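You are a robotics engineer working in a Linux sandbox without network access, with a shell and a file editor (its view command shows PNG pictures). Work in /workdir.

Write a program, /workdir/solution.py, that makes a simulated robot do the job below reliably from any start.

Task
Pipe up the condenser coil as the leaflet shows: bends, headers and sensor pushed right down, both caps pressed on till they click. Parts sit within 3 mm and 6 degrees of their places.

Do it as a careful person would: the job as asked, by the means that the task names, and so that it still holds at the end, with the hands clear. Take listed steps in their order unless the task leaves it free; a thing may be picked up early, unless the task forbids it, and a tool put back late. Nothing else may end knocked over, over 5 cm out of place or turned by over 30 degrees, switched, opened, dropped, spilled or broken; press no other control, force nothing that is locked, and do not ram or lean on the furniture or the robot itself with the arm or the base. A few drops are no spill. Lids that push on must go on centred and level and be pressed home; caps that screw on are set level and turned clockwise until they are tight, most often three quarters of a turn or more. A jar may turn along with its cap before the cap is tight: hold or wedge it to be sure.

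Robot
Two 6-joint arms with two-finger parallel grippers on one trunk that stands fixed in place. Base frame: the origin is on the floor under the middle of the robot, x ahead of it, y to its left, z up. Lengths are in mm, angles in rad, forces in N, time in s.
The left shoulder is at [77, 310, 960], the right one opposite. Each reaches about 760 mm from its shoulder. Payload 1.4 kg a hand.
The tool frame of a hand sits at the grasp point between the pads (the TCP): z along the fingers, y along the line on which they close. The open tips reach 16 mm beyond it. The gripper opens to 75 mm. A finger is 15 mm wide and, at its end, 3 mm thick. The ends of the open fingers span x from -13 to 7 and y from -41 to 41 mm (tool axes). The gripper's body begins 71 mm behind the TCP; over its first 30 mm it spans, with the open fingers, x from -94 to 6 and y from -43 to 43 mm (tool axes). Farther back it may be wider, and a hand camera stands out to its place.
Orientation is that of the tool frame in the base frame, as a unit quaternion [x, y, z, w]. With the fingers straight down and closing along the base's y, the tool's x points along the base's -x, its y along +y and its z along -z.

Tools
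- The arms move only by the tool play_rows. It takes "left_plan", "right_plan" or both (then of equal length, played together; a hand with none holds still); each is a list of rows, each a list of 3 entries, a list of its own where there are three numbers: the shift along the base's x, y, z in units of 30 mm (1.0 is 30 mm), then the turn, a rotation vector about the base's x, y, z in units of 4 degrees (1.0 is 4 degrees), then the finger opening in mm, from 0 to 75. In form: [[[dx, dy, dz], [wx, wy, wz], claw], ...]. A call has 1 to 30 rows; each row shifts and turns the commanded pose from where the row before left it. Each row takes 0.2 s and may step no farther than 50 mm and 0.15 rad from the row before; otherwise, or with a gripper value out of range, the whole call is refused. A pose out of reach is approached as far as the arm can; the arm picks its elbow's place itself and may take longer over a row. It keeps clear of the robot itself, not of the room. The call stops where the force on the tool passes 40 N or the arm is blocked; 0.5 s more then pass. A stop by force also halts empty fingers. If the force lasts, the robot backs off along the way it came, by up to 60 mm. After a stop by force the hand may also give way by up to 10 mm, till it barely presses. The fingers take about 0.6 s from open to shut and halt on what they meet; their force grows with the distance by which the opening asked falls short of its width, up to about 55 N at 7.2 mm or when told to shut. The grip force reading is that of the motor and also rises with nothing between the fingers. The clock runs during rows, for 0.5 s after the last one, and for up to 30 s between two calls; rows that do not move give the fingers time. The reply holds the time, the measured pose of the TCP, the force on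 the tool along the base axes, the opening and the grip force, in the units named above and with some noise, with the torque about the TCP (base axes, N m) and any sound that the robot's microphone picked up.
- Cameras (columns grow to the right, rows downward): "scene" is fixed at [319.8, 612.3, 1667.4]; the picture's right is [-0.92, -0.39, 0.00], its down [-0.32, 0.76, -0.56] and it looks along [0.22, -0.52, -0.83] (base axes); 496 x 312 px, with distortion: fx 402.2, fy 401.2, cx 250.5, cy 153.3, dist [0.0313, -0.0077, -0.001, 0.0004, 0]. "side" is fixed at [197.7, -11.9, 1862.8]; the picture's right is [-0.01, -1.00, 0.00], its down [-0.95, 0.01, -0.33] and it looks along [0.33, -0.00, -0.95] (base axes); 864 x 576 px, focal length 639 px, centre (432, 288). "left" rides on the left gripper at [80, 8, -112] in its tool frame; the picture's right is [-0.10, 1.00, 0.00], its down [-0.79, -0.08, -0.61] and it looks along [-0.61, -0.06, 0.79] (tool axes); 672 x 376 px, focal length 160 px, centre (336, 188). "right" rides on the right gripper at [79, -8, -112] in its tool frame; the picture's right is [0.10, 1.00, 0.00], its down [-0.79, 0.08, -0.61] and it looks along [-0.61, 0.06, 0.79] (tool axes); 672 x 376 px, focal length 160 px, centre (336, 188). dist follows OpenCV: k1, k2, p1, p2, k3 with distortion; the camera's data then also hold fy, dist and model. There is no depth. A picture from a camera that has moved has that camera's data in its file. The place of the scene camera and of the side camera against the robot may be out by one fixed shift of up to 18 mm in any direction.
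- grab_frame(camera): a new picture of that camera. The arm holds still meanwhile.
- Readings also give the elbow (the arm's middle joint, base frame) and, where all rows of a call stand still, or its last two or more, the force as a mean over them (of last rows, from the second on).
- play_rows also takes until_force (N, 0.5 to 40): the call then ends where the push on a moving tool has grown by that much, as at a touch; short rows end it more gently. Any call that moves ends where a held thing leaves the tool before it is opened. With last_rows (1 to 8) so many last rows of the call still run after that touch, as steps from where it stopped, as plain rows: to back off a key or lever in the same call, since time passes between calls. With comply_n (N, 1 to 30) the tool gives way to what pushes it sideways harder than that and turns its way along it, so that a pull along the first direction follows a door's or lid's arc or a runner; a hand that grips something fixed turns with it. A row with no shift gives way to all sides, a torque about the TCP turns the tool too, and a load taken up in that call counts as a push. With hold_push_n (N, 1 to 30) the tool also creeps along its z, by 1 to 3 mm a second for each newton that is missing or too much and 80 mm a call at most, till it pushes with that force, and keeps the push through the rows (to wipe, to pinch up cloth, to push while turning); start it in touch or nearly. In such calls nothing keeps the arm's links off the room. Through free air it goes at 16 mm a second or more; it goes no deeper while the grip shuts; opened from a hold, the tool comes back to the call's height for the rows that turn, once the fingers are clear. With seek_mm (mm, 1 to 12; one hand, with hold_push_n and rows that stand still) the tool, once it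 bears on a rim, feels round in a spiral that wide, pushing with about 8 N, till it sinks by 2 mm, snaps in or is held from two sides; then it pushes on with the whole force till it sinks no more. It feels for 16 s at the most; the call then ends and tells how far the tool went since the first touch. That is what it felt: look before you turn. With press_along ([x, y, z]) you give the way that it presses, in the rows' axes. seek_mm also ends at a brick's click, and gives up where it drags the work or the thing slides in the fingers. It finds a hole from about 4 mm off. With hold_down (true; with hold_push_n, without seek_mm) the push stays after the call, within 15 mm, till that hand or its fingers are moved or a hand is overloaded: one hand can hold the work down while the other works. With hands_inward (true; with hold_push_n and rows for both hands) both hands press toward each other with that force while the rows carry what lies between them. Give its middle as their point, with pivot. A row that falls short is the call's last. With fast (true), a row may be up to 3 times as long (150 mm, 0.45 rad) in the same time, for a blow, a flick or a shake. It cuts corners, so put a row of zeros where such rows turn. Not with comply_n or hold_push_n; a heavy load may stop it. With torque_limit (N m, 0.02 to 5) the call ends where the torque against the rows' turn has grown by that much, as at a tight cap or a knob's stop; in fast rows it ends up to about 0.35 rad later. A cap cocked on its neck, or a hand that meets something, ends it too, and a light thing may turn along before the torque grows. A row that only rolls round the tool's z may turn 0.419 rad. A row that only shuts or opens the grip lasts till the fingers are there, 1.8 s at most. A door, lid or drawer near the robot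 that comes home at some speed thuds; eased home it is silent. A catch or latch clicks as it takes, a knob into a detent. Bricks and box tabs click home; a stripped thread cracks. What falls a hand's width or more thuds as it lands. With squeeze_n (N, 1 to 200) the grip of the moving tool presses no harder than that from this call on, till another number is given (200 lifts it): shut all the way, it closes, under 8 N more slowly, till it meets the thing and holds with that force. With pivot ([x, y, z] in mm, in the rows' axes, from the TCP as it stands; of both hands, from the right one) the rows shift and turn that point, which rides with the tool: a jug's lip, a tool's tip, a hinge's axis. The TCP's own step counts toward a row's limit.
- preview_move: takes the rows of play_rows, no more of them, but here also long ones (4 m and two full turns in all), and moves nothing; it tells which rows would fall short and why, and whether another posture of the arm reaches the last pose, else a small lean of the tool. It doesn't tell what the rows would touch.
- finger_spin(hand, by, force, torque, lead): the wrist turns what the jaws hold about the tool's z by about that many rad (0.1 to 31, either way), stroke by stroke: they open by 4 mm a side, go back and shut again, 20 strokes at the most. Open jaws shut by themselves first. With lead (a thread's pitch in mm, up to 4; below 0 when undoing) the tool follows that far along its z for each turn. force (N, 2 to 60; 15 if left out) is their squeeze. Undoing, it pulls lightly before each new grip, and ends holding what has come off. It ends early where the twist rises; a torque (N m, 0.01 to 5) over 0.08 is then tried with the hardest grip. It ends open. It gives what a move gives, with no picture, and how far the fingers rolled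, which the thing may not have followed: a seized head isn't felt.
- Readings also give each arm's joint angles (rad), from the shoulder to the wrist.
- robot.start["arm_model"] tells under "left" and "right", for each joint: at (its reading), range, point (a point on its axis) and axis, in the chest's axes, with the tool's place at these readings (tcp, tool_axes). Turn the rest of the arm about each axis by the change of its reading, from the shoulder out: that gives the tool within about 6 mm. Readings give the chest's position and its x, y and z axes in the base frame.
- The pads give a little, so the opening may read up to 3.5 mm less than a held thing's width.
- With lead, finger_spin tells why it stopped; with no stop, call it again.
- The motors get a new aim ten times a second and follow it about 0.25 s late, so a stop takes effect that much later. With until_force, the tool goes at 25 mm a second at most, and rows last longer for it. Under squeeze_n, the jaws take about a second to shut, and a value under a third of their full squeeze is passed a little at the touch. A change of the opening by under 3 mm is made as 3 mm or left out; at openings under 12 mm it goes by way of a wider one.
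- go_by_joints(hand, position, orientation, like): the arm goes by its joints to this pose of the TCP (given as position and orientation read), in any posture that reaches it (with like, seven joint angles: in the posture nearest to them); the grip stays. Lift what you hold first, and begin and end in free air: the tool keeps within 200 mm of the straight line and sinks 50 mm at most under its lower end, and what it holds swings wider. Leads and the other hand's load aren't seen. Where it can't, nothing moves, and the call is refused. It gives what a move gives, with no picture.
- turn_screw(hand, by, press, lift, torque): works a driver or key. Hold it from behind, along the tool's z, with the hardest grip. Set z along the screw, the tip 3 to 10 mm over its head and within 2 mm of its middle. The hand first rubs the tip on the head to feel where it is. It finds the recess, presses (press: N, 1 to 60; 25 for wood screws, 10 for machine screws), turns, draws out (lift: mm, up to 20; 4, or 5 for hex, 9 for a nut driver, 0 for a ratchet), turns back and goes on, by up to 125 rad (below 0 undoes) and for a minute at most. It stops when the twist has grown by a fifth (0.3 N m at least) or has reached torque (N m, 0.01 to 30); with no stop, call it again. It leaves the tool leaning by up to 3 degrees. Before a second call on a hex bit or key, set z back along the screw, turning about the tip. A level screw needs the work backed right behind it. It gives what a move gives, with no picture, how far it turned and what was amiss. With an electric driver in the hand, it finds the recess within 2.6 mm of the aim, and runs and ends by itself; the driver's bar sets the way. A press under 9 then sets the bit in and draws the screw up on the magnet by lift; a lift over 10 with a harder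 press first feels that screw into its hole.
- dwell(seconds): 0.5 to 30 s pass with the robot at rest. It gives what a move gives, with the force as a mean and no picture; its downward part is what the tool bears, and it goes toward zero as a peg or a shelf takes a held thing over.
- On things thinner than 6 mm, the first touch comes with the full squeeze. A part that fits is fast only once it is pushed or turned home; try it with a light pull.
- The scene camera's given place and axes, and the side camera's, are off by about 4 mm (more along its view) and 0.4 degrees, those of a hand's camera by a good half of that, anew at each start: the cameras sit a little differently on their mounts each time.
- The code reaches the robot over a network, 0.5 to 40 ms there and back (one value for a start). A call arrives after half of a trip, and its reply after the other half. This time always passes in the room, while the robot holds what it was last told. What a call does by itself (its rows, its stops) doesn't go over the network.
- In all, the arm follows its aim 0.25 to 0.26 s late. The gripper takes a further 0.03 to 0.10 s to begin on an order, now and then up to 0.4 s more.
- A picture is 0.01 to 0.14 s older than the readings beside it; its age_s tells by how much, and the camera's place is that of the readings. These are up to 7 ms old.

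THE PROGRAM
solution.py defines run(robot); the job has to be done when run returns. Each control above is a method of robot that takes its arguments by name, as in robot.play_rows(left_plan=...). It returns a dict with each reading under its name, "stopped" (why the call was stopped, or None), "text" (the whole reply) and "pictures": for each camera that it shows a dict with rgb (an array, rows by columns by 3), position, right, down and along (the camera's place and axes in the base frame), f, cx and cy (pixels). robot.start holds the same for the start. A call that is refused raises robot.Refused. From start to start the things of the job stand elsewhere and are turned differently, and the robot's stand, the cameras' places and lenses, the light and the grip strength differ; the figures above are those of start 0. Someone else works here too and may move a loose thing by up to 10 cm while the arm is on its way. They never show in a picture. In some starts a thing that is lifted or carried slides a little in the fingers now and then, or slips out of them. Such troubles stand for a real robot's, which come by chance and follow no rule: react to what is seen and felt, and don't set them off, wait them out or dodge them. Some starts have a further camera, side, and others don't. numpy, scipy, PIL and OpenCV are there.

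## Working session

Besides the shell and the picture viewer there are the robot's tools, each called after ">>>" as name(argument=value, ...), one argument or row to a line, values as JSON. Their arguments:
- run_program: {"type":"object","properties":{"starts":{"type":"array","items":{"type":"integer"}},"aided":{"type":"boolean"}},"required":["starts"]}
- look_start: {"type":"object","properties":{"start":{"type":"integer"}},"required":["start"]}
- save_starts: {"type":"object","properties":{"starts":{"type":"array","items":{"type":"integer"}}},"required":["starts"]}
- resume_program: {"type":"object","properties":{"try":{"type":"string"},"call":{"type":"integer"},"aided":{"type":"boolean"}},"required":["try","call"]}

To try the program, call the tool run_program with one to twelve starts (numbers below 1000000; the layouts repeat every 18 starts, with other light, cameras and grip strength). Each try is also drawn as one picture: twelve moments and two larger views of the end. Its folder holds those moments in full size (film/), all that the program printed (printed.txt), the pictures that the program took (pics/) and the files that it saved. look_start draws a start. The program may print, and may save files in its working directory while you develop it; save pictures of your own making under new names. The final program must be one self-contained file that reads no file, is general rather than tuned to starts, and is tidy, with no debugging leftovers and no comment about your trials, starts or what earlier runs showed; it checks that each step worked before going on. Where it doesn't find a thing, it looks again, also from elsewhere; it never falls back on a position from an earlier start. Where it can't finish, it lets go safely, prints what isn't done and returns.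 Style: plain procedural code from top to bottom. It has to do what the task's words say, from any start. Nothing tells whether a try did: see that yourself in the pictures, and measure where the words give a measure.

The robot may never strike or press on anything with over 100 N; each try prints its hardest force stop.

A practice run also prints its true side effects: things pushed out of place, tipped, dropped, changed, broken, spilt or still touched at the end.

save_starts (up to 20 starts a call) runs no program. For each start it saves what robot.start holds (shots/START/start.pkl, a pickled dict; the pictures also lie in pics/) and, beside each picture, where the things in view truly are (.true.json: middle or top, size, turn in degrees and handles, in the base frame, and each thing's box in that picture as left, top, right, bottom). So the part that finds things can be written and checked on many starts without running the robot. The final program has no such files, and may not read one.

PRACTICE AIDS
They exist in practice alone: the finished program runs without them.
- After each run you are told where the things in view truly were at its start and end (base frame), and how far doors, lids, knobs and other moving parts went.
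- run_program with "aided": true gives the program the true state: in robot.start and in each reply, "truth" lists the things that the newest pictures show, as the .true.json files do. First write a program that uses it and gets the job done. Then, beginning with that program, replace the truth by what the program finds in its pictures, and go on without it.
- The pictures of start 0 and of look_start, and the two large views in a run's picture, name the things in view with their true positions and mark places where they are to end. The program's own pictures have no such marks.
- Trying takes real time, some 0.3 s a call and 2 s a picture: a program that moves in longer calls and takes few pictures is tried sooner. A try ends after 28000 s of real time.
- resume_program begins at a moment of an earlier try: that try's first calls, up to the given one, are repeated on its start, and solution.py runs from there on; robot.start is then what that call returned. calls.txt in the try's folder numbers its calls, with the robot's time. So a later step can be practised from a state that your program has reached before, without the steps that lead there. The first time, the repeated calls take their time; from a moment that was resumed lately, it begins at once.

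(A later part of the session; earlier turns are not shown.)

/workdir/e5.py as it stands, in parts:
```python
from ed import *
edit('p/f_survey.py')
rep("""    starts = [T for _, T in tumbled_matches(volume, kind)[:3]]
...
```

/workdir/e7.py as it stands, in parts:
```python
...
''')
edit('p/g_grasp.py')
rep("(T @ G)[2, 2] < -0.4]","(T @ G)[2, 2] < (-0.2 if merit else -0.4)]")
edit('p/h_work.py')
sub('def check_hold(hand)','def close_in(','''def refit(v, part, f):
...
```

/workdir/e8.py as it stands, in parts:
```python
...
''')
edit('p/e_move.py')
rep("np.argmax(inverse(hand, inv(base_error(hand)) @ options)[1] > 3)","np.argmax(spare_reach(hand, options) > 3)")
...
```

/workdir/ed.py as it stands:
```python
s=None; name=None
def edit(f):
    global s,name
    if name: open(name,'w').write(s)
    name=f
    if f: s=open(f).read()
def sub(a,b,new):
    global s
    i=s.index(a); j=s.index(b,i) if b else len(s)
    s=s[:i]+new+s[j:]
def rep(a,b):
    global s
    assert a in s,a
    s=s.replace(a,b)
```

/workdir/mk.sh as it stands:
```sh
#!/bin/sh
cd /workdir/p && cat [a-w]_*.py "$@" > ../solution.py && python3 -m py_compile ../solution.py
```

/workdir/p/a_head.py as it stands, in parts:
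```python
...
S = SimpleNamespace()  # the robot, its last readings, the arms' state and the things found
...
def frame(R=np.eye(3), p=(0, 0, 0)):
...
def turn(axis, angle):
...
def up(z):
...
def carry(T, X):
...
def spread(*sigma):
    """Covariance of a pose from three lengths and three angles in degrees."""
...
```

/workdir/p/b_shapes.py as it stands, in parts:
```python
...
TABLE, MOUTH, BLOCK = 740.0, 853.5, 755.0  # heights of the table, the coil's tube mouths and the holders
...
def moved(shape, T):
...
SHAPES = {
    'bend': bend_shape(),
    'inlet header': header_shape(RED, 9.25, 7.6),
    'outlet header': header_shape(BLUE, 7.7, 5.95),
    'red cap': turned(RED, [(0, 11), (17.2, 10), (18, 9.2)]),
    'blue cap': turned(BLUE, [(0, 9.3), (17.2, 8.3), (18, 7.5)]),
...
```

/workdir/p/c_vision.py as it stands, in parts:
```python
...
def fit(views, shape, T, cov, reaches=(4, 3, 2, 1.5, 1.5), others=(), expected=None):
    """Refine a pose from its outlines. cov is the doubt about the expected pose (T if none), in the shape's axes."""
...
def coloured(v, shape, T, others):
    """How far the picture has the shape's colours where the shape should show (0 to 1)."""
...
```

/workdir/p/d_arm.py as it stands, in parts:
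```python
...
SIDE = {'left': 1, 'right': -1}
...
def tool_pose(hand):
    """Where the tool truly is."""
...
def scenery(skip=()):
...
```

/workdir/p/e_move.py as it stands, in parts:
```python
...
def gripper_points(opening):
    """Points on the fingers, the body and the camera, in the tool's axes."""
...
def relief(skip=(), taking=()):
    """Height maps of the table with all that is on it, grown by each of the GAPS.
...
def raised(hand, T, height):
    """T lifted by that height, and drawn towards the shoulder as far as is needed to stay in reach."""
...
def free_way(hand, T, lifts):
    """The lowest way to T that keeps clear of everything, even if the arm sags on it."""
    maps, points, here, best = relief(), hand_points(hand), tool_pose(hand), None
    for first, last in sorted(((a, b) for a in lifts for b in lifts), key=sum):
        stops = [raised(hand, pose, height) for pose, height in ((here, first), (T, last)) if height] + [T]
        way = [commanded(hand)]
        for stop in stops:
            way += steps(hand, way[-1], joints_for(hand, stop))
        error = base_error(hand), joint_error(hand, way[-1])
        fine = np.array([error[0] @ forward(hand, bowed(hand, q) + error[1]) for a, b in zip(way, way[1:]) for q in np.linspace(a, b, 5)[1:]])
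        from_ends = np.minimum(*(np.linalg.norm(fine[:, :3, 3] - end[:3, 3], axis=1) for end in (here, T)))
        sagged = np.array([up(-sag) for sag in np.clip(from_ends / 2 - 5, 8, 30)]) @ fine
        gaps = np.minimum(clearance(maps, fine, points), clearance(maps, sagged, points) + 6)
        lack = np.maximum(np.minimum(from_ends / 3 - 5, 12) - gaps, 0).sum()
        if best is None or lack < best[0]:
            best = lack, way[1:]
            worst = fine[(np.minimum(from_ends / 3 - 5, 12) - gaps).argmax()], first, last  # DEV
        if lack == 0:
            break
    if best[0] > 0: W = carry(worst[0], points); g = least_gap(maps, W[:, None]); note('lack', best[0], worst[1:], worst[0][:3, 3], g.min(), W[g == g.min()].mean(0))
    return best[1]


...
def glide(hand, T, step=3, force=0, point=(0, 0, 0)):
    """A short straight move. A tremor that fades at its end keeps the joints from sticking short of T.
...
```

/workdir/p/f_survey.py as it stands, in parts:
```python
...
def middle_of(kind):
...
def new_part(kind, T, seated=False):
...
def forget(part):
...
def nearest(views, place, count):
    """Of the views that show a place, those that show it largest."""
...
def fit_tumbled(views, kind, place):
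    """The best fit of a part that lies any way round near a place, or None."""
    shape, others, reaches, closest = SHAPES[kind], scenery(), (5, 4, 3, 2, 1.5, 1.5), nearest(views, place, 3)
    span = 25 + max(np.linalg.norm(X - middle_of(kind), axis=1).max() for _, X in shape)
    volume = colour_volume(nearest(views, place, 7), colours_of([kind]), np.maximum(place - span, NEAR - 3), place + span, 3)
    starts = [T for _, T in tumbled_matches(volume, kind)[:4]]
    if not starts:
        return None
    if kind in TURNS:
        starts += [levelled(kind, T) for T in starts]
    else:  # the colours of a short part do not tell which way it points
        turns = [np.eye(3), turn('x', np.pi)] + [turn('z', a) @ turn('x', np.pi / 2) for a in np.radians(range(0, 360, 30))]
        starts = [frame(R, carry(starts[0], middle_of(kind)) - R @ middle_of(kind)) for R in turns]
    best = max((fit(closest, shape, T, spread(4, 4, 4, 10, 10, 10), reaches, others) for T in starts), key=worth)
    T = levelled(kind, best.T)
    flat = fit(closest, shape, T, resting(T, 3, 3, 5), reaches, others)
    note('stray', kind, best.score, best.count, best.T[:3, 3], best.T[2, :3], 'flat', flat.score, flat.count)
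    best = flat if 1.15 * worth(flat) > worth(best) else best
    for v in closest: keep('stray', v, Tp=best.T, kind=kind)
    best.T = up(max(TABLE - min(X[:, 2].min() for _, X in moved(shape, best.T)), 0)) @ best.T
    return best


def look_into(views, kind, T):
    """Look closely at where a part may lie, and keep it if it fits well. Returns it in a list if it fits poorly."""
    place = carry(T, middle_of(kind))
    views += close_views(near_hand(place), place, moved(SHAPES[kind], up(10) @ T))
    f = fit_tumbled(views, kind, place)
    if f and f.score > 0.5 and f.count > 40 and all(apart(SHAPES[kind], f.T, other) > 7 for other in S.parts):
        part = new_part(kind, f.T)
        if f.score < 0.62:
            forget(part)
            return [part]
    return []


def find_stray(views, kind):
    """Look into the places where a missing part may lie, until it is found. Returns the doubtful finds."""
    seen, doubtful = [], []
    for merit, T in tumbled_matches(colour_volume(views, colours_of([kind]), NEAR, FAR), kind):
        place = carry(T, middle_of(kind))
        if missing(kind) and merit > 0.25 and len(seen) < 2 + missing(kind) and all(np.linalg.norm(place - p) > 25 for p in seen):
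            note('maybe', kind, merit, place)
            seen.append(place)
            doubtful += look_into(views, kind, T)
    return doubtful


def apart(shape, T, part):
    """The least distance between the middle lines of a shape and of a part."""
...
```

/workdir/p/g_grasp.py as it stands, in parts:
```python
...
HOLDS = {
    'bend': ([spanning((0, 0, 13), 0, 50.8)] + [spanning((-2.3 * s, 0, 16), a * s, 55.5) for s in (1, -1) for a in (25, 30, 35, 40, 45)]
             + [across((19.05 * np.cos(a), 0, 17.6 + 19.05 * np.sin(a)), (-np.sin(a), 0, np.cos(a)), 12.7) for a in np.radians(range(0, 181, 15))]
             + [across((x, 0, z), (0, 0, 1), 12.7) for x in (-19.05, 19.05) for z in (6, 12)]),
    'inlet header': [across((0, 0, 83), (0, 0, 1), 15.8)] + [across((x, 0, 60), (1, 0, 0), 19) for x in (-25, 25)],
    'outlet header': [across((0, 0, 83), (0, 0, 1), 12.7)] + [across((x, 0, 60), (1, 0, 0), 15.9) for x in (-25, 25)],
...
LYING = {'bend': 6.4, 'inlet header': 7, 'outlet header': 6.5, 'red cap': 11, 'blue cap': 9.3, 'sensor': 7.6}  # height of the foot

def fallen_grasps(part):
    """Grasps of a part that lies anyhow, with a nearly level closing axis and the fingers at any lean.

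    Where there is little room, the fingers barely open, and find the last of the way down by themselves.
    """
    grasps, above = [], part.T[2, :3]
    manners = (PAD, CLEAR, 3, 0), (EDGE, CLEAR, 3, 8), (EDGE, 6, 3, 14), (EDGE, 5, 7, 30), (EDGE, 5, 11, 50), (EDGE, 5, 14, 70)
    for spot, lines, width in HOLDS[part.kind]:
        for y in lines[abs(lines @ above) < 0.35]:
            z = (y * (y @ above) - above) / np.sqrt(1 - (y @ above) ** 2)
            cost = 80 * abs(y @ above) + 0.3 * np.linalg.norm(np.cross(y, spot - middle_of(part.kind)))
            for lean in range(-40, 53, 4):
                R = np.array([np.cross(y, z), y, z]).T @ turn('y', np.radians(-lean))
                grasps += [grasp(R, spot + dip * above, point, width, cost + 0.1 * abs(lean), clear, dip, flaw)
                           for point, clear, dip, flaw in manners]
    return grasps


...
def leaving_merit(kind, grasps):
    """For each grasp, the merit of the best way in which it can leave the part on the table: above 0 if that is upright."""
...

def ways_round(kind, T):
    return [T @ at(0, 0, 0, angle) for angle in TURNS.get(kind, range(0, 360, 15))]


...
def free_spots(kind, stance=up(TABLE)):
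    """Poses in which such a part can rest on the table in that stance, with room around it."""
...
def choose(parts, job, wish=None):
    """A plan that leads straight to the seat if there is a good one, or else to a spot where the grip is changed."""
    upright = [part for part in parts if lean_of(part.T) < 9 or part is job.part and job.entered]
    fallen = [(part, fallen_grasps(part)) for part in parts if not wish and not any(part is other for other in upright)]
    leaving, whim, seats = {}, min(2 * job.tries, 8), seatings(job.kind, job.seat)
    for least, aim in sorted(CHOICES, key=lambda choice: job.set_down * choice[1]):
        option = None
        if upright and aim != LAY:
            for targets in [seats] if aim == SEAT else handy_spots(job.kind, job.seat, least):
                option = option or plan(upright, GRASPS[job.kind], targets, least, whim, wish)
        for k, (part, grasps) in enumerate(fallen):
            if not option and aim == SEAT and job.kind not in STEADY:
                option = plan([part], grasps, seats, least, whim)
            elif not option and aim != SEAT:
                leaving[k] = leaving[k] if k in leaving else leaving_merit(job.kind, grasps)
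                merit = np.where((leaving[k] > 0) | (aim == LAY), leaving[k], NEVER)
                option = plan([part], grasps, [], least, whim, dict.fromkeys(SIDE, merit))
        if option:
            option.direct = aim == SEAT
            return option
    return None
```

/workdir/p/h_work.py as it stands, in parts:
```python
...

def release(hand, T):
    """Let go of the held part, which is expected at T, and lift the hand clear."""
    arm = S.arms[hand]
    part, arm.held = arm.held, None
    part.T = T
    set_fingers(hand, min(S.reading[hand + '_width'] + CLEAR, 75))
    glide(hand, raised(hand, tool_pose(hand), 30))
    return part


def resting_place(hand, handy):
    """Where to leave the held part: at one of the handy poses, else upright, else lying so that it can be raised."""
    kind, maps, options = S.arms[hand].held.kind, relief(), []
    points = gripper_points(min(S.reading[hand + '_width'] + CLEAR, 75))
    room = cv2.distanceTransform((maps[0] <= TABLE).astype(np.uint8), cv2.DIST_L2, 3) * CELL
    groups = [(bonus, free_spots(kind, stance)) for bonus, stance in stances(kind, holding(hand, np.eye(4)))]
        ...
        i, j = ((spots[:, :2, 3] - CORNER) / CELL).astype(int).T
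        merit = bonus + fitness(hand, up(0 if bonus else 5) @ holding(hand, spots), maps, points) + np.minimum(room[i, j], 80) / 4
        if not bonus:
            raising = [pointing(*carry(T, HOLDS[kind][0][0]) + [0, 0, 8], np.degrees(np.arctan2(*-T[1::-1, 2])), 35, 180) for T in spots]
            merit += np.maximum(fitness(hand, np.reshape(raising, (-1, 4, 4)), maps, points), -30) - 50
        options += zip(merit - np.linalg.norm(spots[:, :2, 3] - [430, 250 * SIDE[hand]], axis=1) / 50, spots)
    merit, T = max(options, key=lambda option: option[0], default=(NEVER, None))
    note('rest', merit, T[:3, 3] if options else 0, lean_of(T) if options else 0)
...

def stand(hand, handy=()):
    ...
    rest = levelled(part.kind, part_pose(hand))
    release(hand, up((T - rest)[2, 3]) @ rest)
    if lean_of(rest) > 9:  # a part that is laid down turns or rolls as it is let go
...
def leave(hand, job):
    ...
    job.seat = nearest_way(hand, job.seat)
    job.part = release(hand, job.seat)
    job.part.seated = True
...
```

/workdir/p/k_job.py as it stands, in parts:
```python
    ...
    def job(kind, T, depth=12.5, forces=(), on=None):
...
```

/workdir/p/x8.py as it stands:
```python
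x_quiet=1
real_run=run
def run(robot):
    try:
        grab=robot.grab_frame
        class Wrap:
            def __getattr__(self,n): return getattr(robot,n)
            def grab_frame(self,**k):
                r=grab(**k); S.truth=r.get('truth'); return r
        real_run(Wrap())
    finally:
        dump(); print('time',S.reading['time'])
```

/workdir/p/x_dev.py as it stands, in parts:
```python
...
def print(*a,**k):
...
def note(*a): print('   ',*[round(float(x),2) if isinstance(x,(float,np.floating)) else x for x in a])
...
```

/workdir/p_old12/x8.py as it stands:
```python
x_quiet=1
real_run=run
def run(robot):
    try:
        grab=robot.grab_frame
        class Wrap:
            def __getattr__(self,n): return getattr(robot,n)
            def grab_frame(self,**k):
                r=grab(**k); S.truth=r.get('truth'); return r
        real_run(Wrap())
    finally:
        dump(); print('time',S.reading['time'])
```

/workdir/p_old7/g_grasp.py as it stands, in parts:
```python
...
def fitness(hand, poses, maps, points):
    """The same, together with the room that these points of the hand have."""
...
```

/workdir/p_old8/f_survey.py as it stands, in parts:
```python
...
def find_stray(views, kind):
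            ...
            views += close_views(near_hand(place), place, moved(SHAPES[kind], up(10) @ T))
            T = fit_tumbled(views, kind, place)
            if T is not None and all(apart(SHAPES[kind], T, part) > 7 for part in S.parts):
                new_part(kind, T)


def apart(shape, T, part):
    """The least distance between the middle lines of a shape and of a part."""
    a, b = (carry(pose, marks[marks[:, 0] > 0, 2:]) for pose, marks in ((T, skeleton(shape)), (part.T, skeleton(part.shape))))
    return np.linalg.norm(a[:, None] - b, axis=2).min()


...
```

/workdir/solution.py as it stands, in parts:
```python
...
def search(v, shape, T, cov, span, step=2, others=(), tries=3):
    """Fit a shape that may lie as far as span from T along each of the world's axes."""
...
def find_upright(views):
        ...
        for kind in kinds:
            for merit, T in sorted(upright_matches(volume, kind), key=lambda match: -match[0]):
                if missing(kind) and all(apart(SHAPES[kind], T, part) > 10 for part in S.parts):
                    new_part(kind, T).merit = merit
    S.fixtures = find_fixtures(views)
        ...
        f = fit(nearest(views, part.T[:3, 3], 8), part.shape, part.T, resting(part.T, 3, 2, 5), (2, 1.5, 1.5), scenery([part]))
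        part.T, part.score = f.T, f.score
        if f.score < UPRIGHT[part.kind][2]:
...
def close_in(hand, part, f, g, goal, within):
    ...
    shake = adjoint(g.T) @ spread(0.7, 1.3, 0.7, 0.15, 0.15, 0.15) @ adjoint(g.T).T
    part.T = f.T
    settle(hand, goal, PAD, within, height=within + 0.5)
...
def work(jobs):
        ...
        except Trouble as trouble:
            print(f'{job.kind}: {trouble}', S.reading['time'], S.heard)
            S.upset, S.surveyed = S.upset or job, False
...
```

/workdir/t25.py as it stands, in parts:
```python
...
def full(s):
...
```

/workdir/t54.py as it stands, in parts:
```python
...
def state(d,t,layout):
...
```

```bash
cd /workdir; ./mk.sh x_dev.py x8.py; time python3 t73.py 2>&1 | awk '{printf "%s | ", $0; if (NR%3==0) print ""}'
```

```text
bend 2 0.38 0.4 0.62 441 334 3660 | bend 4 0.37 0.44 0.67 419 334 294 | bend 4 0.42 0.45 0.67 491 334 3631 | 
bend 5 0.44 0.46 0.59 210 334 938 | bend 4 0.41 0.47 0.69 470 334 589 | bend 4 0.41 0.47 0.68 470 334 899 | 
bend 4 0.43 0.47 0.68 489 334 2803 | bend 4 0.43 0.47 0.68 487 334 2833 | bend 4 0.44 0.47 0.69 500 334 3334 | 
bend 7 0.4 0.48 0.67 183 334 603 | bend 4 0.36 0.48 0.69 416 334 1201 | bend 4 0.43 0.48 0.69 490 334 1657 | 
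bend 4 0.43 0.48 0.69 491 334 3073 | bend 6 0.51 0.57 0.65 265 334 1215 | bend 6 0.54 0.57 0.65 279 334 2033 | 
bend 6 0.53 0.57 0.61 258 334 2816 | bend 6 0.46 0.58 0.83 552 334 2018 | bend 5 0.53 0.61 0.67 260 334 3645 | 
bend 1 0.67 0.72 0.78 280 340 286 | bend 3 0.69 0.74 0.83 520 339 818 | bend 2 0.69 0.75 0.76 658 334 918 | 
bend 1 0.74 0.76 0.78 814 337 925 | bend 1 0.76 0.8 0.75 719 325 276 | bend 2 0.5 0.8 0.72 454 333 285 | 
bend 4 0.74 0.81 0.84 850 339 1222 | bend 3 0.77 0.82 0.81 568 337 507 | bend 2 0.74 0.82 0.9 855 337 590 | 
bend 7 0.65 0.82 0.92 733 340 4852 | bend 5 0.55 0.83 0.85 607 330 294 | bend 8 0.61 0.83 0.92 686 340 5464 | 
bend 1 0.68 0.84 0.7 616 333 580 | bend 1 0.84 0.84 0.69 614 334 1180 | bend 7 0.6 0.84 0.91 672 340 5110 | 
bend 1 0.68 0.85 0.78 540 326 284 | bend 8 0.58 0.85 0.91 660 340 4592 | bend 8 0.59 0.85 0.91 652 340 6186 | 
bend 7 0.64 0.86 0.91 715 340 4321 | bend 8 0.61 0.86 0.92 689 340 5777 | bend 5 0.85 0.87 0.89 656 333 1040 | 
bend 1 0.76 0.88 0.76 400 334 3087 | bend 5 0.65 0.89 0.92 696 330 461 | bend 5 0.86 0.89 0.85 945 334 1168 | 
bend 5 0.51 0.9 0.87 369 326 919 | bend 1 0.77 0.9 0.76 410 334 2546 | bend 2 0.88 0.9 0.92 1087 339 472 | 
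bend 4 0.88 0.9 0.78 419 340 1913 | bend 7 0.89 0.91 0.93 978 330 1841 | bend 1 0.89 0.91 0.76 473 334 3347 | 
bend 2 0.88 0.91 0.76 477 339 346 | bend 1 0.9 0.91 0.82 507 340 2215 | bend 1 0.88 0.92 0.88 1014 325 353 | 
bend 4 0.82 0.92 0.93 995 330 1664 | bend 4 0.88 0.92 0.93 1024 333 563 | bend 5 0.77 0.92 0.89 698 340 1129 | 
bend 1 0.82 0.92 0.92 950 340 2763 | bend 6 0.64 0.92 0.91 697 340 4050 | bend 1 0.68 0.93 0.93 781 330 1392 | 
bend 1 0.81 0.93 0.94 967 330 1460 | bend 0 0.76 0.93 0.9 847 330 1752 | bend 7 0.84 0.93 0.9 971 330 2194 | 
bend 8 0.66 0.93 0.91 746 330 2419 | bend 7 0.79 0.93 0.92 913 330 2920 | bend 5 0.77 0.93 0.92 859 333 675 | 
bend 2 0.9 0.93 0.93 1075 333 1169 | bend 6 0.83 0.94 0.91 886 330 1115 | bend 6 0.76 0.94 0.91 841 330 1927 | 
bend 7 0.77 0.94 0.9 999 330 3234 | bend 2 0.77 0.94 0.92 884 340 1221 | bend 1 0.7 0.95 0.92 820 340 2553 | 
blue cap 1 0.72 0.81 0.96 293 330 2946 | blue cap 2 0.73 0.82 0.93 323 340 5808 | blue cap 0 0.85 0.85 0.8 165 339 2596 | 
blue cap 1 0.81 0.86 0.8 149 339 2447 | blue cap 1 0.87 0.86 0.8 171 339 3300 | blue cap 1 0.84 0.88 0.93 374 326 2147 | 
blue cap 1 0.8 0.88 0.89 301 326 2218 | blue cap 1 0.9 0.88 0.8 162 339 3016 | blue cap 1 0.89 0.9 0.81 177 339 2768 | 
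blue cap 1 0.88 0.91 0.8 168 339 3546 | blue cap 2 0.85 0.95 0.74 244 337 1682 | inlet header 11 0.61 0.61 0.67 779 340 1875 | 
inlet header 11 0.62 0.62 0.66 792 340 2169 | inlet header 6 0.42 0.63 0.72 734 340 849 | inlet header 11 0.62 0.63 0.65 749 340 1101 | 
inlet header 11 0.64 0.64 0.66 817 340 2518 | inlet header 11 0.63 0.65 0.66 799 340 1583 | inlet header 11 0.63 0.65 0.66 804 340 3240 | 
inlet header 11 0.65 0.67 0.7 845 340 2728 | inlet header 6 0.47 0.71 0.81 951 339 1621 | inlet header 3 0.7 0.71 0.82 972 339 1647 | 
inlet header 4 0.7 0.72 0.78 1255 326 1378 | inlet header 2 0.58 0.72 0.9 1457 326 1489 | inlet header 4 0.41 0.72 0.86 953 340 4398 | 
inlet header 11 0.72 0.73 0.79 1205 340 3058 | inlet header 10 0.55 0.76 0.86 1477 339 1782 | inlet header 3 0.42 0.76 0.86 1016 340 4661 | 
inlet header 2 0.5 0.77 0.88 1200 326 1651 | inlet header 2 0.5 0.77 0.88 1196 326 1670 | inlet header 9 0.53 0.77 0.88 1525 339 1943 | 
inlet header 9 0.53 0.77 0.88 1508 339 1961 | inlet header 9 0.53 0.77 0.87 1515 339 1985 | inlet header 10 0.68 0.78 0.86 1712 340 3528 | 
inlet header 9 0.58 0.79 0.86 1418 340 3999 | inlet header 4 0.5 0.79 0.91 1089 340 5259 | inlet header 10 0.69 0.8 0.87 1778 340 3627 | 
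inlet header 2 0.59 0.81 0.91 1325 340 4928 | inlet header 9 0.65 0.82 0.87 1572 340 3437 | inlet header 2 0.73 0.82 0.91 1600 340 4822 | 
inlet header 2 0.62 0.82 0.91 1375 340 5179 | inlet header 3 0.66 0.82 0.91 1455 340 5429 | inlet header 2 0.69 0.83 0.91 1472 340 4285 | 
inlet header 2 0.74 0.83 0.91 1593 340 4555 | inlet header 2 0.73 0.83 0.91 1625 340 5084 | inlet header 2 0.76 0.83 0.91 1683 340 5743 | 
inlet header 2 0.77 0.84 0.91 1717 340 6151 | inlet header 1 0.83 0.84 0.77 978 296 1752 | sensor 1 0.77 0.83 0.94 335 337 2007 | 
sensor 2 0.86 0.89 0.93 436 334 1716 | sensor 2 0.9 0.89 0.93 446 334 3751 | sensor 1 0.71 0.91 0.93 355 334 2074 | 
sensor 1 0.89 0.91 0.94 456 334 3191 | sensor 1 0.9 0.91 0.94 463 334 3454 | sensor 2 0.8 0.92 0.92 466 334 1247 | 
sensor 1 0.91 0.92 0.93 465 334 2934 | sensor 1 0.86 0.93 0.94 432 334 2659 | sensor 1 0.91 0.93 0.89 542 339 3322 | 
sensor 2 0.64 0.93 0.95 337 339 3570 | sensor 3 0.7 0.96 0.95 349 326 2573 | bend 52 0.08 0.08 0.08 73 334 2047 | 
bend 35 0.1 0.09 0.28 108 334 1686 | bend 112 0.11 0.11 0.13 140 340 2806 | bend 39 0.13 0.13 0.31 153 334 3363 | 
bend 27 0.17 0.17 0.37 163 334 310 | bend 27 0.15 0.17 0.4 148 334 954 | bend 28 0.19 0.19 0.38 187 334 3102 | 
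bend 28 0.18 0.2 0.41 191 334 2563 | bend 34 0.19 0.2 0.37 199 334 2847 | bend 133 0.19 0.2 0.33 160 340 934 | 
bend 43 0.2 0.22 0.09 166 334 1672 | bend 14 0.22 0.23 0.67 238 334 2532 | bend 16 0.17 0.28 0.61 209 334 619 | 
bend 22 0.28 0.3 0.29 134 340 2200 | bend 111 0.27 0.32 0.6 195 340 917 | bend 25 0.32 0.33 0.35 227 340 2784 | 
bend 343 0.48 0.48 0.28 170 339 826 | bend 29 0.54 0.72 0.81 533 340 900 | bend 58 0.63 0.76 0.74 827 340 652 | 
blue cap 631 0.0 0.0 0.0 0 334 2596 | blue cap 650 0.0 0.0 0.0 0 334 2879 | blue cap 634 0.0 0.0 0.0 0 334 3128 | 
blue cap 634 0.0 0.0 0.0 0 334 3394 | blue cap 636 0.0 0.0 0.0 0 334 3691 | blue cap 835 0.13 0.12 0.22 44 334 3423 | 
blue cap 835 0.16 0.16 0.18 54 334 3146 | blue cap 944 0.13 0.16 0.17 55 334 3160 | blue cap 835 0.16 0.16 0.23 57 334 3720 | 
blue cap 836 0.17 0.17 0.18 56 334 2612 | blue cap 950 0.22 0.22 0.17 82 334 2628 | inlet header 184 0.05 0.05 0.05 150 340 4021 | 
inlet header 77 0.08 0.09 0.1 241 340 597 | inlet header 105 0.1 0.11 0.15 175 340 828 | inlet header 17 0.26 0.3 0.43 612 340 4122 | 
inlet header 29 0.3 0.32 0.39 435 340 618 | inlet header 26 0.48 0.5 0.56 516 340 3042 | inlet header 103 0.6 0.62 0.56 387 296 1583 | 
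inlet header 100 0.62 0.63 0.54 393 296 1719 | 
real	0m43.434s
user	0m41.945s
sys	0m0.516s
```

```bash
cd /workdir; diff -rq p p_old12; cat > /tmp/e.py <<'EOF'
exec(open('ed.py').read())
edit('p/f_survey.py')
rep('''    """The best fit of a part that lies any way round near a place, or None."""''','''    """The pose that best fits a part that lies any way round near a place, or None."""''')
rep('''    best.T = up(max(TABLE - min(X[:, 2].min() for _, X in moved(shape, best.T)), 0)) @ best.T
    return best
''','''    return up(max(TABLE - min(X[:, 2].min() for _, X in moved(shape, best.T)), 0)) @ best.T


def credit(views, kind, T):
    """How well a part fits these views, each of which may be a little off; 0 if they lack its colours."""
    shape, others = SHAPES[kind], scenery()
    fits = [fit([v], shape, T, spread(1, 1, 1, 0.5, 0.5, 0.5), (3, 2, 1.5), others) for v in views]
    count, colour = sum(f.count for f in fits), np.mean([coloured(v, shape, T, others) for v in views])
    note('credit', kind, count, count / max(sum(f.points for f in fits), 1), colour)
    return count / sum(f.points for f in fits) if count > 40 and colour > 0.57 else 0
''')
sub('''    f = fit_tumbled(views, kind, place)
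''','''def find_stray''','''    T = fit_tumbled(views, kind, place)
    if T is None or any(apart(SHAPES[kind], T, other) < 7 for other in S.parts):
        return []
    score, part = credit(nearest(views, place, 3), kind, T), new_part(kind, T)
    if score < 0.66:
        forget(part)
    return [part] if 0.45 < score < 0.66 else []


''')
edit('p/g_grasp.py')
rep('def fallen_grasps(part):','def fallen_grasps(kind, T):')
rep('grasps, above = [], part.T[2, :3]','grasps, above = [], T[2, :3]')
rep('in HOLDS[part.kind]:','in HOLDS[kind]:')
rep('spot - middle_of(part.kind)))','spot - middle_of(kind)))')
rep('fallen_grasps(part))','fallen_grasps(part.kind, part.T))')
rep('''def ways_round(kind, T):''','''def raising_merit(kind, spots, maps):
    """For each of these poses, which differ only in place and heading, how well a part can be stood up from it."""
    grasps = [g for g in fallen_grasps(kind, spots[0]) if g.flaw < 10]
    grasps = [g for g, merit in zip(grasps, leaving_merit(kind, grasps)) if merit > 0]
    merit = np.full(len(spots), -60.0)
    for g in grasps[::len(grasps) // 16 + 1]:
        for hand in SIDE:
            merit = np.maximum(merit, fitness(hand, spots @ g.T, maps, gripper_points(g.opening)))
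    return merit


def ways_round(kind, T):''')
edit('p/h_work.py')
sub('''        if not bonus:
            raising =''','''    merit, T = max(options''','''        merit -= np.linalg.norm(spots[:, :2, 3] - [430, 250 * SIDE[hand]], axis=1) / 50
        best = np.argsort(-merit)[:600]
        options += zip(merit[best] + (0 if bonus else raising_merit(kind, spots[best], maps) - 50), spots[best])
''')
edit(None)
EOF
python3 /tmp/e.py && ./mk.sh x_dev.py x8.py; grep -n "def resting_place" -A22 p/h_work.py; cat t15.py; cat lg.py
```

```text
263:def resting_place(hand, handy):
264-    """Where to leave the held part: at one of the handy poses, else upright, else lying so that it can be raised."""
265-    kind, maps, options = S.arms[hand].held.kind, relief(), []
266-    points = gripper_points(min(S.reading[hand + '_width'] + CLEAR, 75))
267-    room = cv2.distanceTransform((maps[0] <= TABLE).astype(np.uint8), cv2.DIST_L2, 3) * CELL
268-    groups = [(bonus, free_spots(kind, stance)) for bonus, stance in stances(kind, holding(hand, np.eye(4)))]
269-    for bonus, spots in groups + [(200, np.array(handy))] * bool(handy):
270-        i, j = ((spots[:, :2, 3] - CORNER) / CELL).astype(int).T
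271-        merit = bonus + fitness(hand, up(0 if bonus else 5) @ holding(hand, spots), maps, points) + np.minimum(room[i, j], 80) / 4
272-        merit -= np.linalg.norm(spots[:, :2, 3] - [430, 250 * SIDE[hand]], axis=1) / 50
273-        best = np.argsort(-merit)[:600]
274-        options += zip(merit[best] + (0 if bonus else raising_merit(kind, spots[best], maps) - 50), spots[best])
275-    merit, T = max(options, key=lambda option: option[0], default=(NEVER, None))
276-    note('rest', merit, T[:3, 3] if options else 0, lean_of(T) if options else 0)
277-    if merit < NEVER / 2:
278-        raise Trouble('there is no place to leave the part')
279-    return T
280-
281-
282-def stand(hand, handy=()):
283-    """Leave the held part on the table."""
284-    see_held(hand, False)
285-    T, part = resting_place(hand, handy), S.arms[hand].held
from t10 import *
def scene(s,skip_bends=True):
    st=pickle.load(open(f'shots/{s}/start.pkl','rb'))
    S.robot=SimpleNamespace(start=st); S.reading=st; S.random=np.random.default_rng(0)
    S.arms, S.parts, S.fixtures, S.heard, S.busy = {}, [], [], [], None
    v = view(st['pictures']['scene'])
    S.coil = spot_coil(v, np.array([640, 25, MOUTH]), (150, 225, 0), range(-12, 13, 4))
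    for h in SIDE: set_up_arm(h)
    for t in gettruth(s):
        for kind,key in KEY.items():
            if key in t['name']:
                T=at(*t['centre'][:2],t['foot_top_z'][0],t['yaw'])
                if 'header' in kind: S.fixtures+=moved(box(SLATE,(-102,-22,-5),(102,22,10)),T)
                S.parts.append(SimpleNamespace(kind=kind,shape=SHAPES[kind],T=T,done=False,seated=False,grip=None))
    S.fixtures+=moved(box(SLATE,(-25,-25,TABLE),(25,25,BLOCK)),at(S.coil[0,3]-35,S.coil[1,3]-345,0))
    jobs=list_jobs()
    if skip_bends:
        for p,j in zip([p for p in S.parts if p.kind=='bend'],jobs): p.T=j.seat; p.done=p.seated=True
    return jobs
if __name__=='__main__':
  for s in range(18):
    jobs=scene(s)
    for j,c in ((10,'red cap'),(11,'blue cap')):
        job=jobs[j]; h=[p for p in S.parts if p.kind==job.kind][0]; cap=[p for p in S.parts if p.kind==c][0]
        if within_reach(cap,cap.T,relief([h,cap]),35): h.T=job.seat; continue
        t=time.time(); o=plan([h],job.seat,0,rake_wish(h,cap))
        if not o: print(s,c,'NO PLAN'); continue
        print(s,c,cap.T[:2,3],end=' '); say_plan(o)
        arm=S.arms[o.hand]; h.grip=inv(camera_mount(o.hand))@inv(o.grasp.T); arm.held=h; h.T=None; arm.opening=0; S.reading[o.hand+'_width']=15
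        for k in range(6):
            if within_reach(cap,cap.T,relief([cap]),37): break
            r=plan_stroke(o.hand,cap)
            if r is None: print('   no stroke'); break
            st,pull=r; P=frame(p=cap.T[:3,3]*[1,1,0])@st
            print('     yaw',round(yaw_of(P)),'pull',pull[:2],'margin',margin(o.hand,holding(o.hand,np.array([P,up(35)@P]))),'gap',clearance(relief([cap]),holding(o.hand,P)[None],hand_points(o.hand)),'cam',carry(o.grasp.T,SIGHT[-1]))
            cap.T=frame(p=pull*(1-(BEHIND-16)/np.linalg.norm(pull)))@cap.T
        print('     %.0fs'%(time.time()-t)); arm.held=None; h.T=job.seat
import glob,sys
for f in sorted(glob.glob('/workdir/p/[a-w]_*.py')): exec(compile(open(f).read(),f,'exec'))
exec(open('/workdir/p/x_dev.py').read())
from mont import mont
class Entry(dict):
    def __getitem__(e,k):
        if k=='rgb':
            r=dict.__getitem__(e,'rgb'); return cv2.imdecode(r,1)[...,::-1].copy() if r.ndim<3 else r
        if k=='v': return SimpleNamespace(T=e['T'],rgb=e['rgb'],f=e['f'],c=e['c'],dist=e['dist'],blind=e['blind'])
        return dict.__getitem__(e,k)
def load(d):
    return [Entry(e) for e in pickle.load(open(f'/workdir/runs/{d}/log.pkl','rb'))]
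def rect(v,target,width=120,size=(400,320),marks=()):
    T=v.T; z=np.array(target,float)-T[:3,3]; f=size[0]*np.linalg.norm(z)/width; z/=np.linalg.norm(z); x=np.cross(z,(0,0,1)); x/=np.linalg.norm(x); y=np.cross(z,x)
    a,b=np.meshgrid(np.arange(size[0])-size[0]/2+.5,np.arange(size[1])-size[1]/2+.5)
    D=(a[...,None]*x+b[...,None]*y+f*z)@T[:3,:3]
    im=cv2.remap(np.ascontiguousarray(v.rgb[...,::-1],np.float32),pixels(v,D).astype(np.float32),None,cv2.INTER_CUBIC).clip(0,255).astype(np.uint8)
    for P,col in marks:
        P=P-T[:3,3]
        for p in P:
            if p@z>10: cv2.circle(im,(int(p@x/(p@z)*f+size[0]/2),int(p@y/(p@z)*f+size[1]/2)),1 if size[1]>500 else 0,col,-1)
    return im
def partview(e,kind='bend',width=120,size=(400,320),coil=True):
    v=e['v']; T=e['Tp']; oth=[x for k,t in e['parts'] if t is not None and np.linalg.norm(t[:3,3]-T[:3,3])>8 for x in moved(SHAPES[k],t)]
    m=[(carry(T,outline(v,SHAPES[kind],T,oth+moved(COIL,e['coil']))[:,:3]),(0,255,0))]
    if coil: m.append((carry(e['coil'],outline(v,COIL,e['coil'],oth+moved(SHAPES[kind],T))[:,:3]),(255,255,0)))
    return rect(v,carry(T,[0,0,15]),width,size,m)
```

```bash
cd /workdir; cat > /tmp/e.py <<'EOF'
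exec(open('ed.py').read())
edit('p/e_move.py')
rep('''np.linalg.norm(fine[:, :3, 3] - end[:3, 3], axis=1) for end in (here, T)))''','''np.linalg.norm((fine - end) * [40, 40, 40, 1], axis=(1, 2)) for end in (here, T)))''')
edit('p/h_work.py')
rep('''def release(hand, T):
    """Let go of the held part, which is expected at T, and lift the hand clear."""''','''def release(hand, T, height):
    """Let go of the held part, which is expected at T, and lift the hand by that height."""''')
rep('''    glide(hand, raised(hand, tool_pose(hand), 30))
    return part''','''    glide(hand, raised(hand, tool_pose(hand), height))
    return part''')
rep('release(hand, up((T - rest)[2, 3]) @ rest)','release(hand, up((T - rest)[2, 3]) @ rest, 55)')
rep('release(hand, job.seat)','release(hand, job.seat, 30)')
edit(None)
EOF
python3 /tmp/e.py && ./mk.sh x_dev.py x8.py; cat > t74.py <<'EOF'
from t54 import *
import lg
lg.print=lambda *a,**k: builtins.print(*a,**k)
jobs=state('047_start260',300,260%18); S.reading['time']=0
for kind in SHAPES:
    for s in (1,-1):
        stance=up(TABLE + LYING[kind]) @ frame(turn('x', s * np.pi / 2))
        t=time.time(); spots=free_spots(kind,stance); sel=spots[::7][:600]
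        m=raising_merit(kind,sel,relief())
        print(kind,s,len(spots),'%.1fs'%(time.time()-t),np.percentile(m,[0,25,50,75,90,100]))
EOF
python3 t74.py
```

```text
bend 1 1968 1.9s [-60. -60.  30.  30.  30.  30.]
bend -1 1968 1.8s [-60. -60.  30.  30.  30.  30.]
inlet header 1 1304 0.5s [-60.   -60.   -60.    -2.96   5.     5.  ]
inlet header -1 1304 0.6s [-60. -60. -60.   5.   5.   5.]
outlet header 1 1304 0.8s [-60. -60. -60. -60. -60. -60.]
outlet header -1 1304 0.8s [-60.   -60.   -60.    -3.72   5.     5.  ]
red cap 1 2205 0.6s [-60.  -60.   48.5  48.5  52.   52. ]
red cap -1 2205 0.6s [-60.  -60.   48.5  48.5  52.   52. ]
blue cap 1 2205 0.6s [-60.  -60.   45.   45.   48.5  48.5]
blue cap -1 2205 0.6s [-60.  -60.   45.   45.   48.5  48.5]
sensor 1 2047 0.5s [-60.   -60.   -60.   -18.05   5.     5.  ]
sensor -1 2047 0.4s [-60.   -60.   -60.    -4.54   5.     5.  ]
```

```bash
cd /workdir; cat > /tmp/e.py <<'EOF'
exec(open('ed.py').read())
edit('p/g_grasp.py')
rep('''    grasps = [g for g in fallen_grasps(kind, spots[0]) if g.flaw < 10]
''','''    points = gripper_points(40)
    grasps = [g for g in fallen_grasps(kind, spots[0]) if g.flaw < 10 and carry(spots[0] @ g.T, points)[:, 2].min() > TABLE]
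''')
edit(None)
EOF
python3 /tmp/e.py && ./mk.sh x_dev.py x8.py; python3 t74.py
```

```text
bend 1 1968 2.1s [-60. -60.  30.  30.  30.  30.]
bend -1 1968 2.1s [-60.   -20.97  30.    30.    30.    30.  ]
inlet header 1 1304 0.9s [-60.    19.37  45.    45.    45.    45.  ]
inlet header -1 1304 0.9s [-60.    20.03  45.    45.    45.    45.  ]
outlet header 1 1304 0.8s [-60.    22.69  45.    45.    45.    45.  ]
outlet header -1 1304 0.9s [-60.   -41.68  45.    45.    45.    45.  ]
red cap 1 2205 0.7s [-60.  -60.   48.5  48.5  52.   52. ]
red cap -1 2205 0.8s [-60.  -60.   48.5  48.5  52.   52. ]
blue cap 1 2205 0.6s [-60.  -60.   45.   45.   48.5  48.5]
blue cap -1 2205 0.5s [-60.  -60.   45.   45.   48.5  48.5]
sensor 1 2047 0.7s [-60. -60.  45.  45.  45.  45.]
sensor -1 2047 1.0s [-60.   -60.    40.22  45.    45.    45.  ]
```

```bash
cd /workdir; cat > strip.py <<'EOF'
"""Build the final file: the parts without the development hooks."""
import ast, glob, re, sys
src = ''.join(open(f).read() for f in sorted(glob.glob('/workdir/p/[a-w]_*.py')))
out = []
for line in src.split('\n'):
    s = line.strip()
    if s.endswith('# DEV') or re.match(r'(note|keep|say_plan)\(', s) or re.match(r'(if|for) .*: (W = .*)?(note|keep)\(', s):
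        continue
    out.append(line)
src = '\n'.join(out)
for a, b in [("new_part(kind, T).merit = merit", "new_part(kind, T)"), ("for merit, T in sorted(upright_matches", "for _, T in sorted(upright_matches"),
             ("part.T, part.score = f.T, f.score", "part.T = f.T"), (", S.reading['time'], S.heard)", ")")]:
    assert a in src, a
    src = src.replace(a, b)
assert not re.search(r'\b(note|keep|say_plan|deg)\(', src), re.findall(r'.*\b(?:note|keep|say_plan|deg)\(.*', src)
ast.parse(src)
open(sys.argv[1] if sys.argv[1:] else '/workdir/solution.py', 'w').write(src)
print(len(src.split('\n')), 'lines; longest', max(map(len, src.split('\n'))))
EOF
python3 strip.py /tmp/final.py; python3 -m pyflakes /tmp/final.py 2>&1 | head; python3 - <<'EOF'
import ast,re
src=open('/tmp/final.py').read(); t=ast.parse(src)
# unused top-level names and unused locals
names=[n.name for n in t.body if isinstance(n,(ast.FunctionDef,ast.ClassDef))]+[x.id for n in t.body if isinstance(n,ast.Assign) for tg in n.targets for x in ast.walk(tg) if isinstance(x,ast.Name)]
loads=[x.id for x in ast.walk(t) if isinstance(x,ast.Name) and isinstance(x.ctx,ast.Load)]
print('unused',[n for n in names if n not in loads])
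for f in ast.walk(t):
    if isinstance(f,ast.FunctionDef):
        st={x.id for x in ast.walk(f) if isinstance(x,ast.Name) and isinstance(x.ctx,ast.Store)}|{a.arg for a in f.args.args}
        ld={x.id for x in ast.walk(f) if isinstance(x,ast.Name) and isinstance(x.ctx,ast.Load)}
        if st-ld-{'_'}: print(f.name,st-ld-{'_'})
        sh=st&set(names)
        if sh: print('   shadows',f.name,sh)
print([ (i+1,len(l)) for i,l in enumerate(src.split('\n')) if len(l)>135])
EOF
```

```text
1963 lines; longest 146
python3.13: No module named pyflakes
unused ['FRICTION']
   shadows header_shape {'paint'}
   shadows paint {'pick'}
   shadows outline {'across', 'run', 'steps'}
   shadows contrast {'hue'}
   shadows inverse {'lift'}
upright_matches {'merit'}
   shadows upright_matches {'foot'}
   shadows seatings {'seat'}
ratings {'kind'}
   shadows handy_spots {'seat'}
   shadows best_way {'seat'}
   shadows nearest_way {'seat'}
plan_stroke {'with_cap'}
   shadows seat {'across'}
[(725, 142), (1041, 137), (1191, 136), (1192, 146), (1225, 138)]
```

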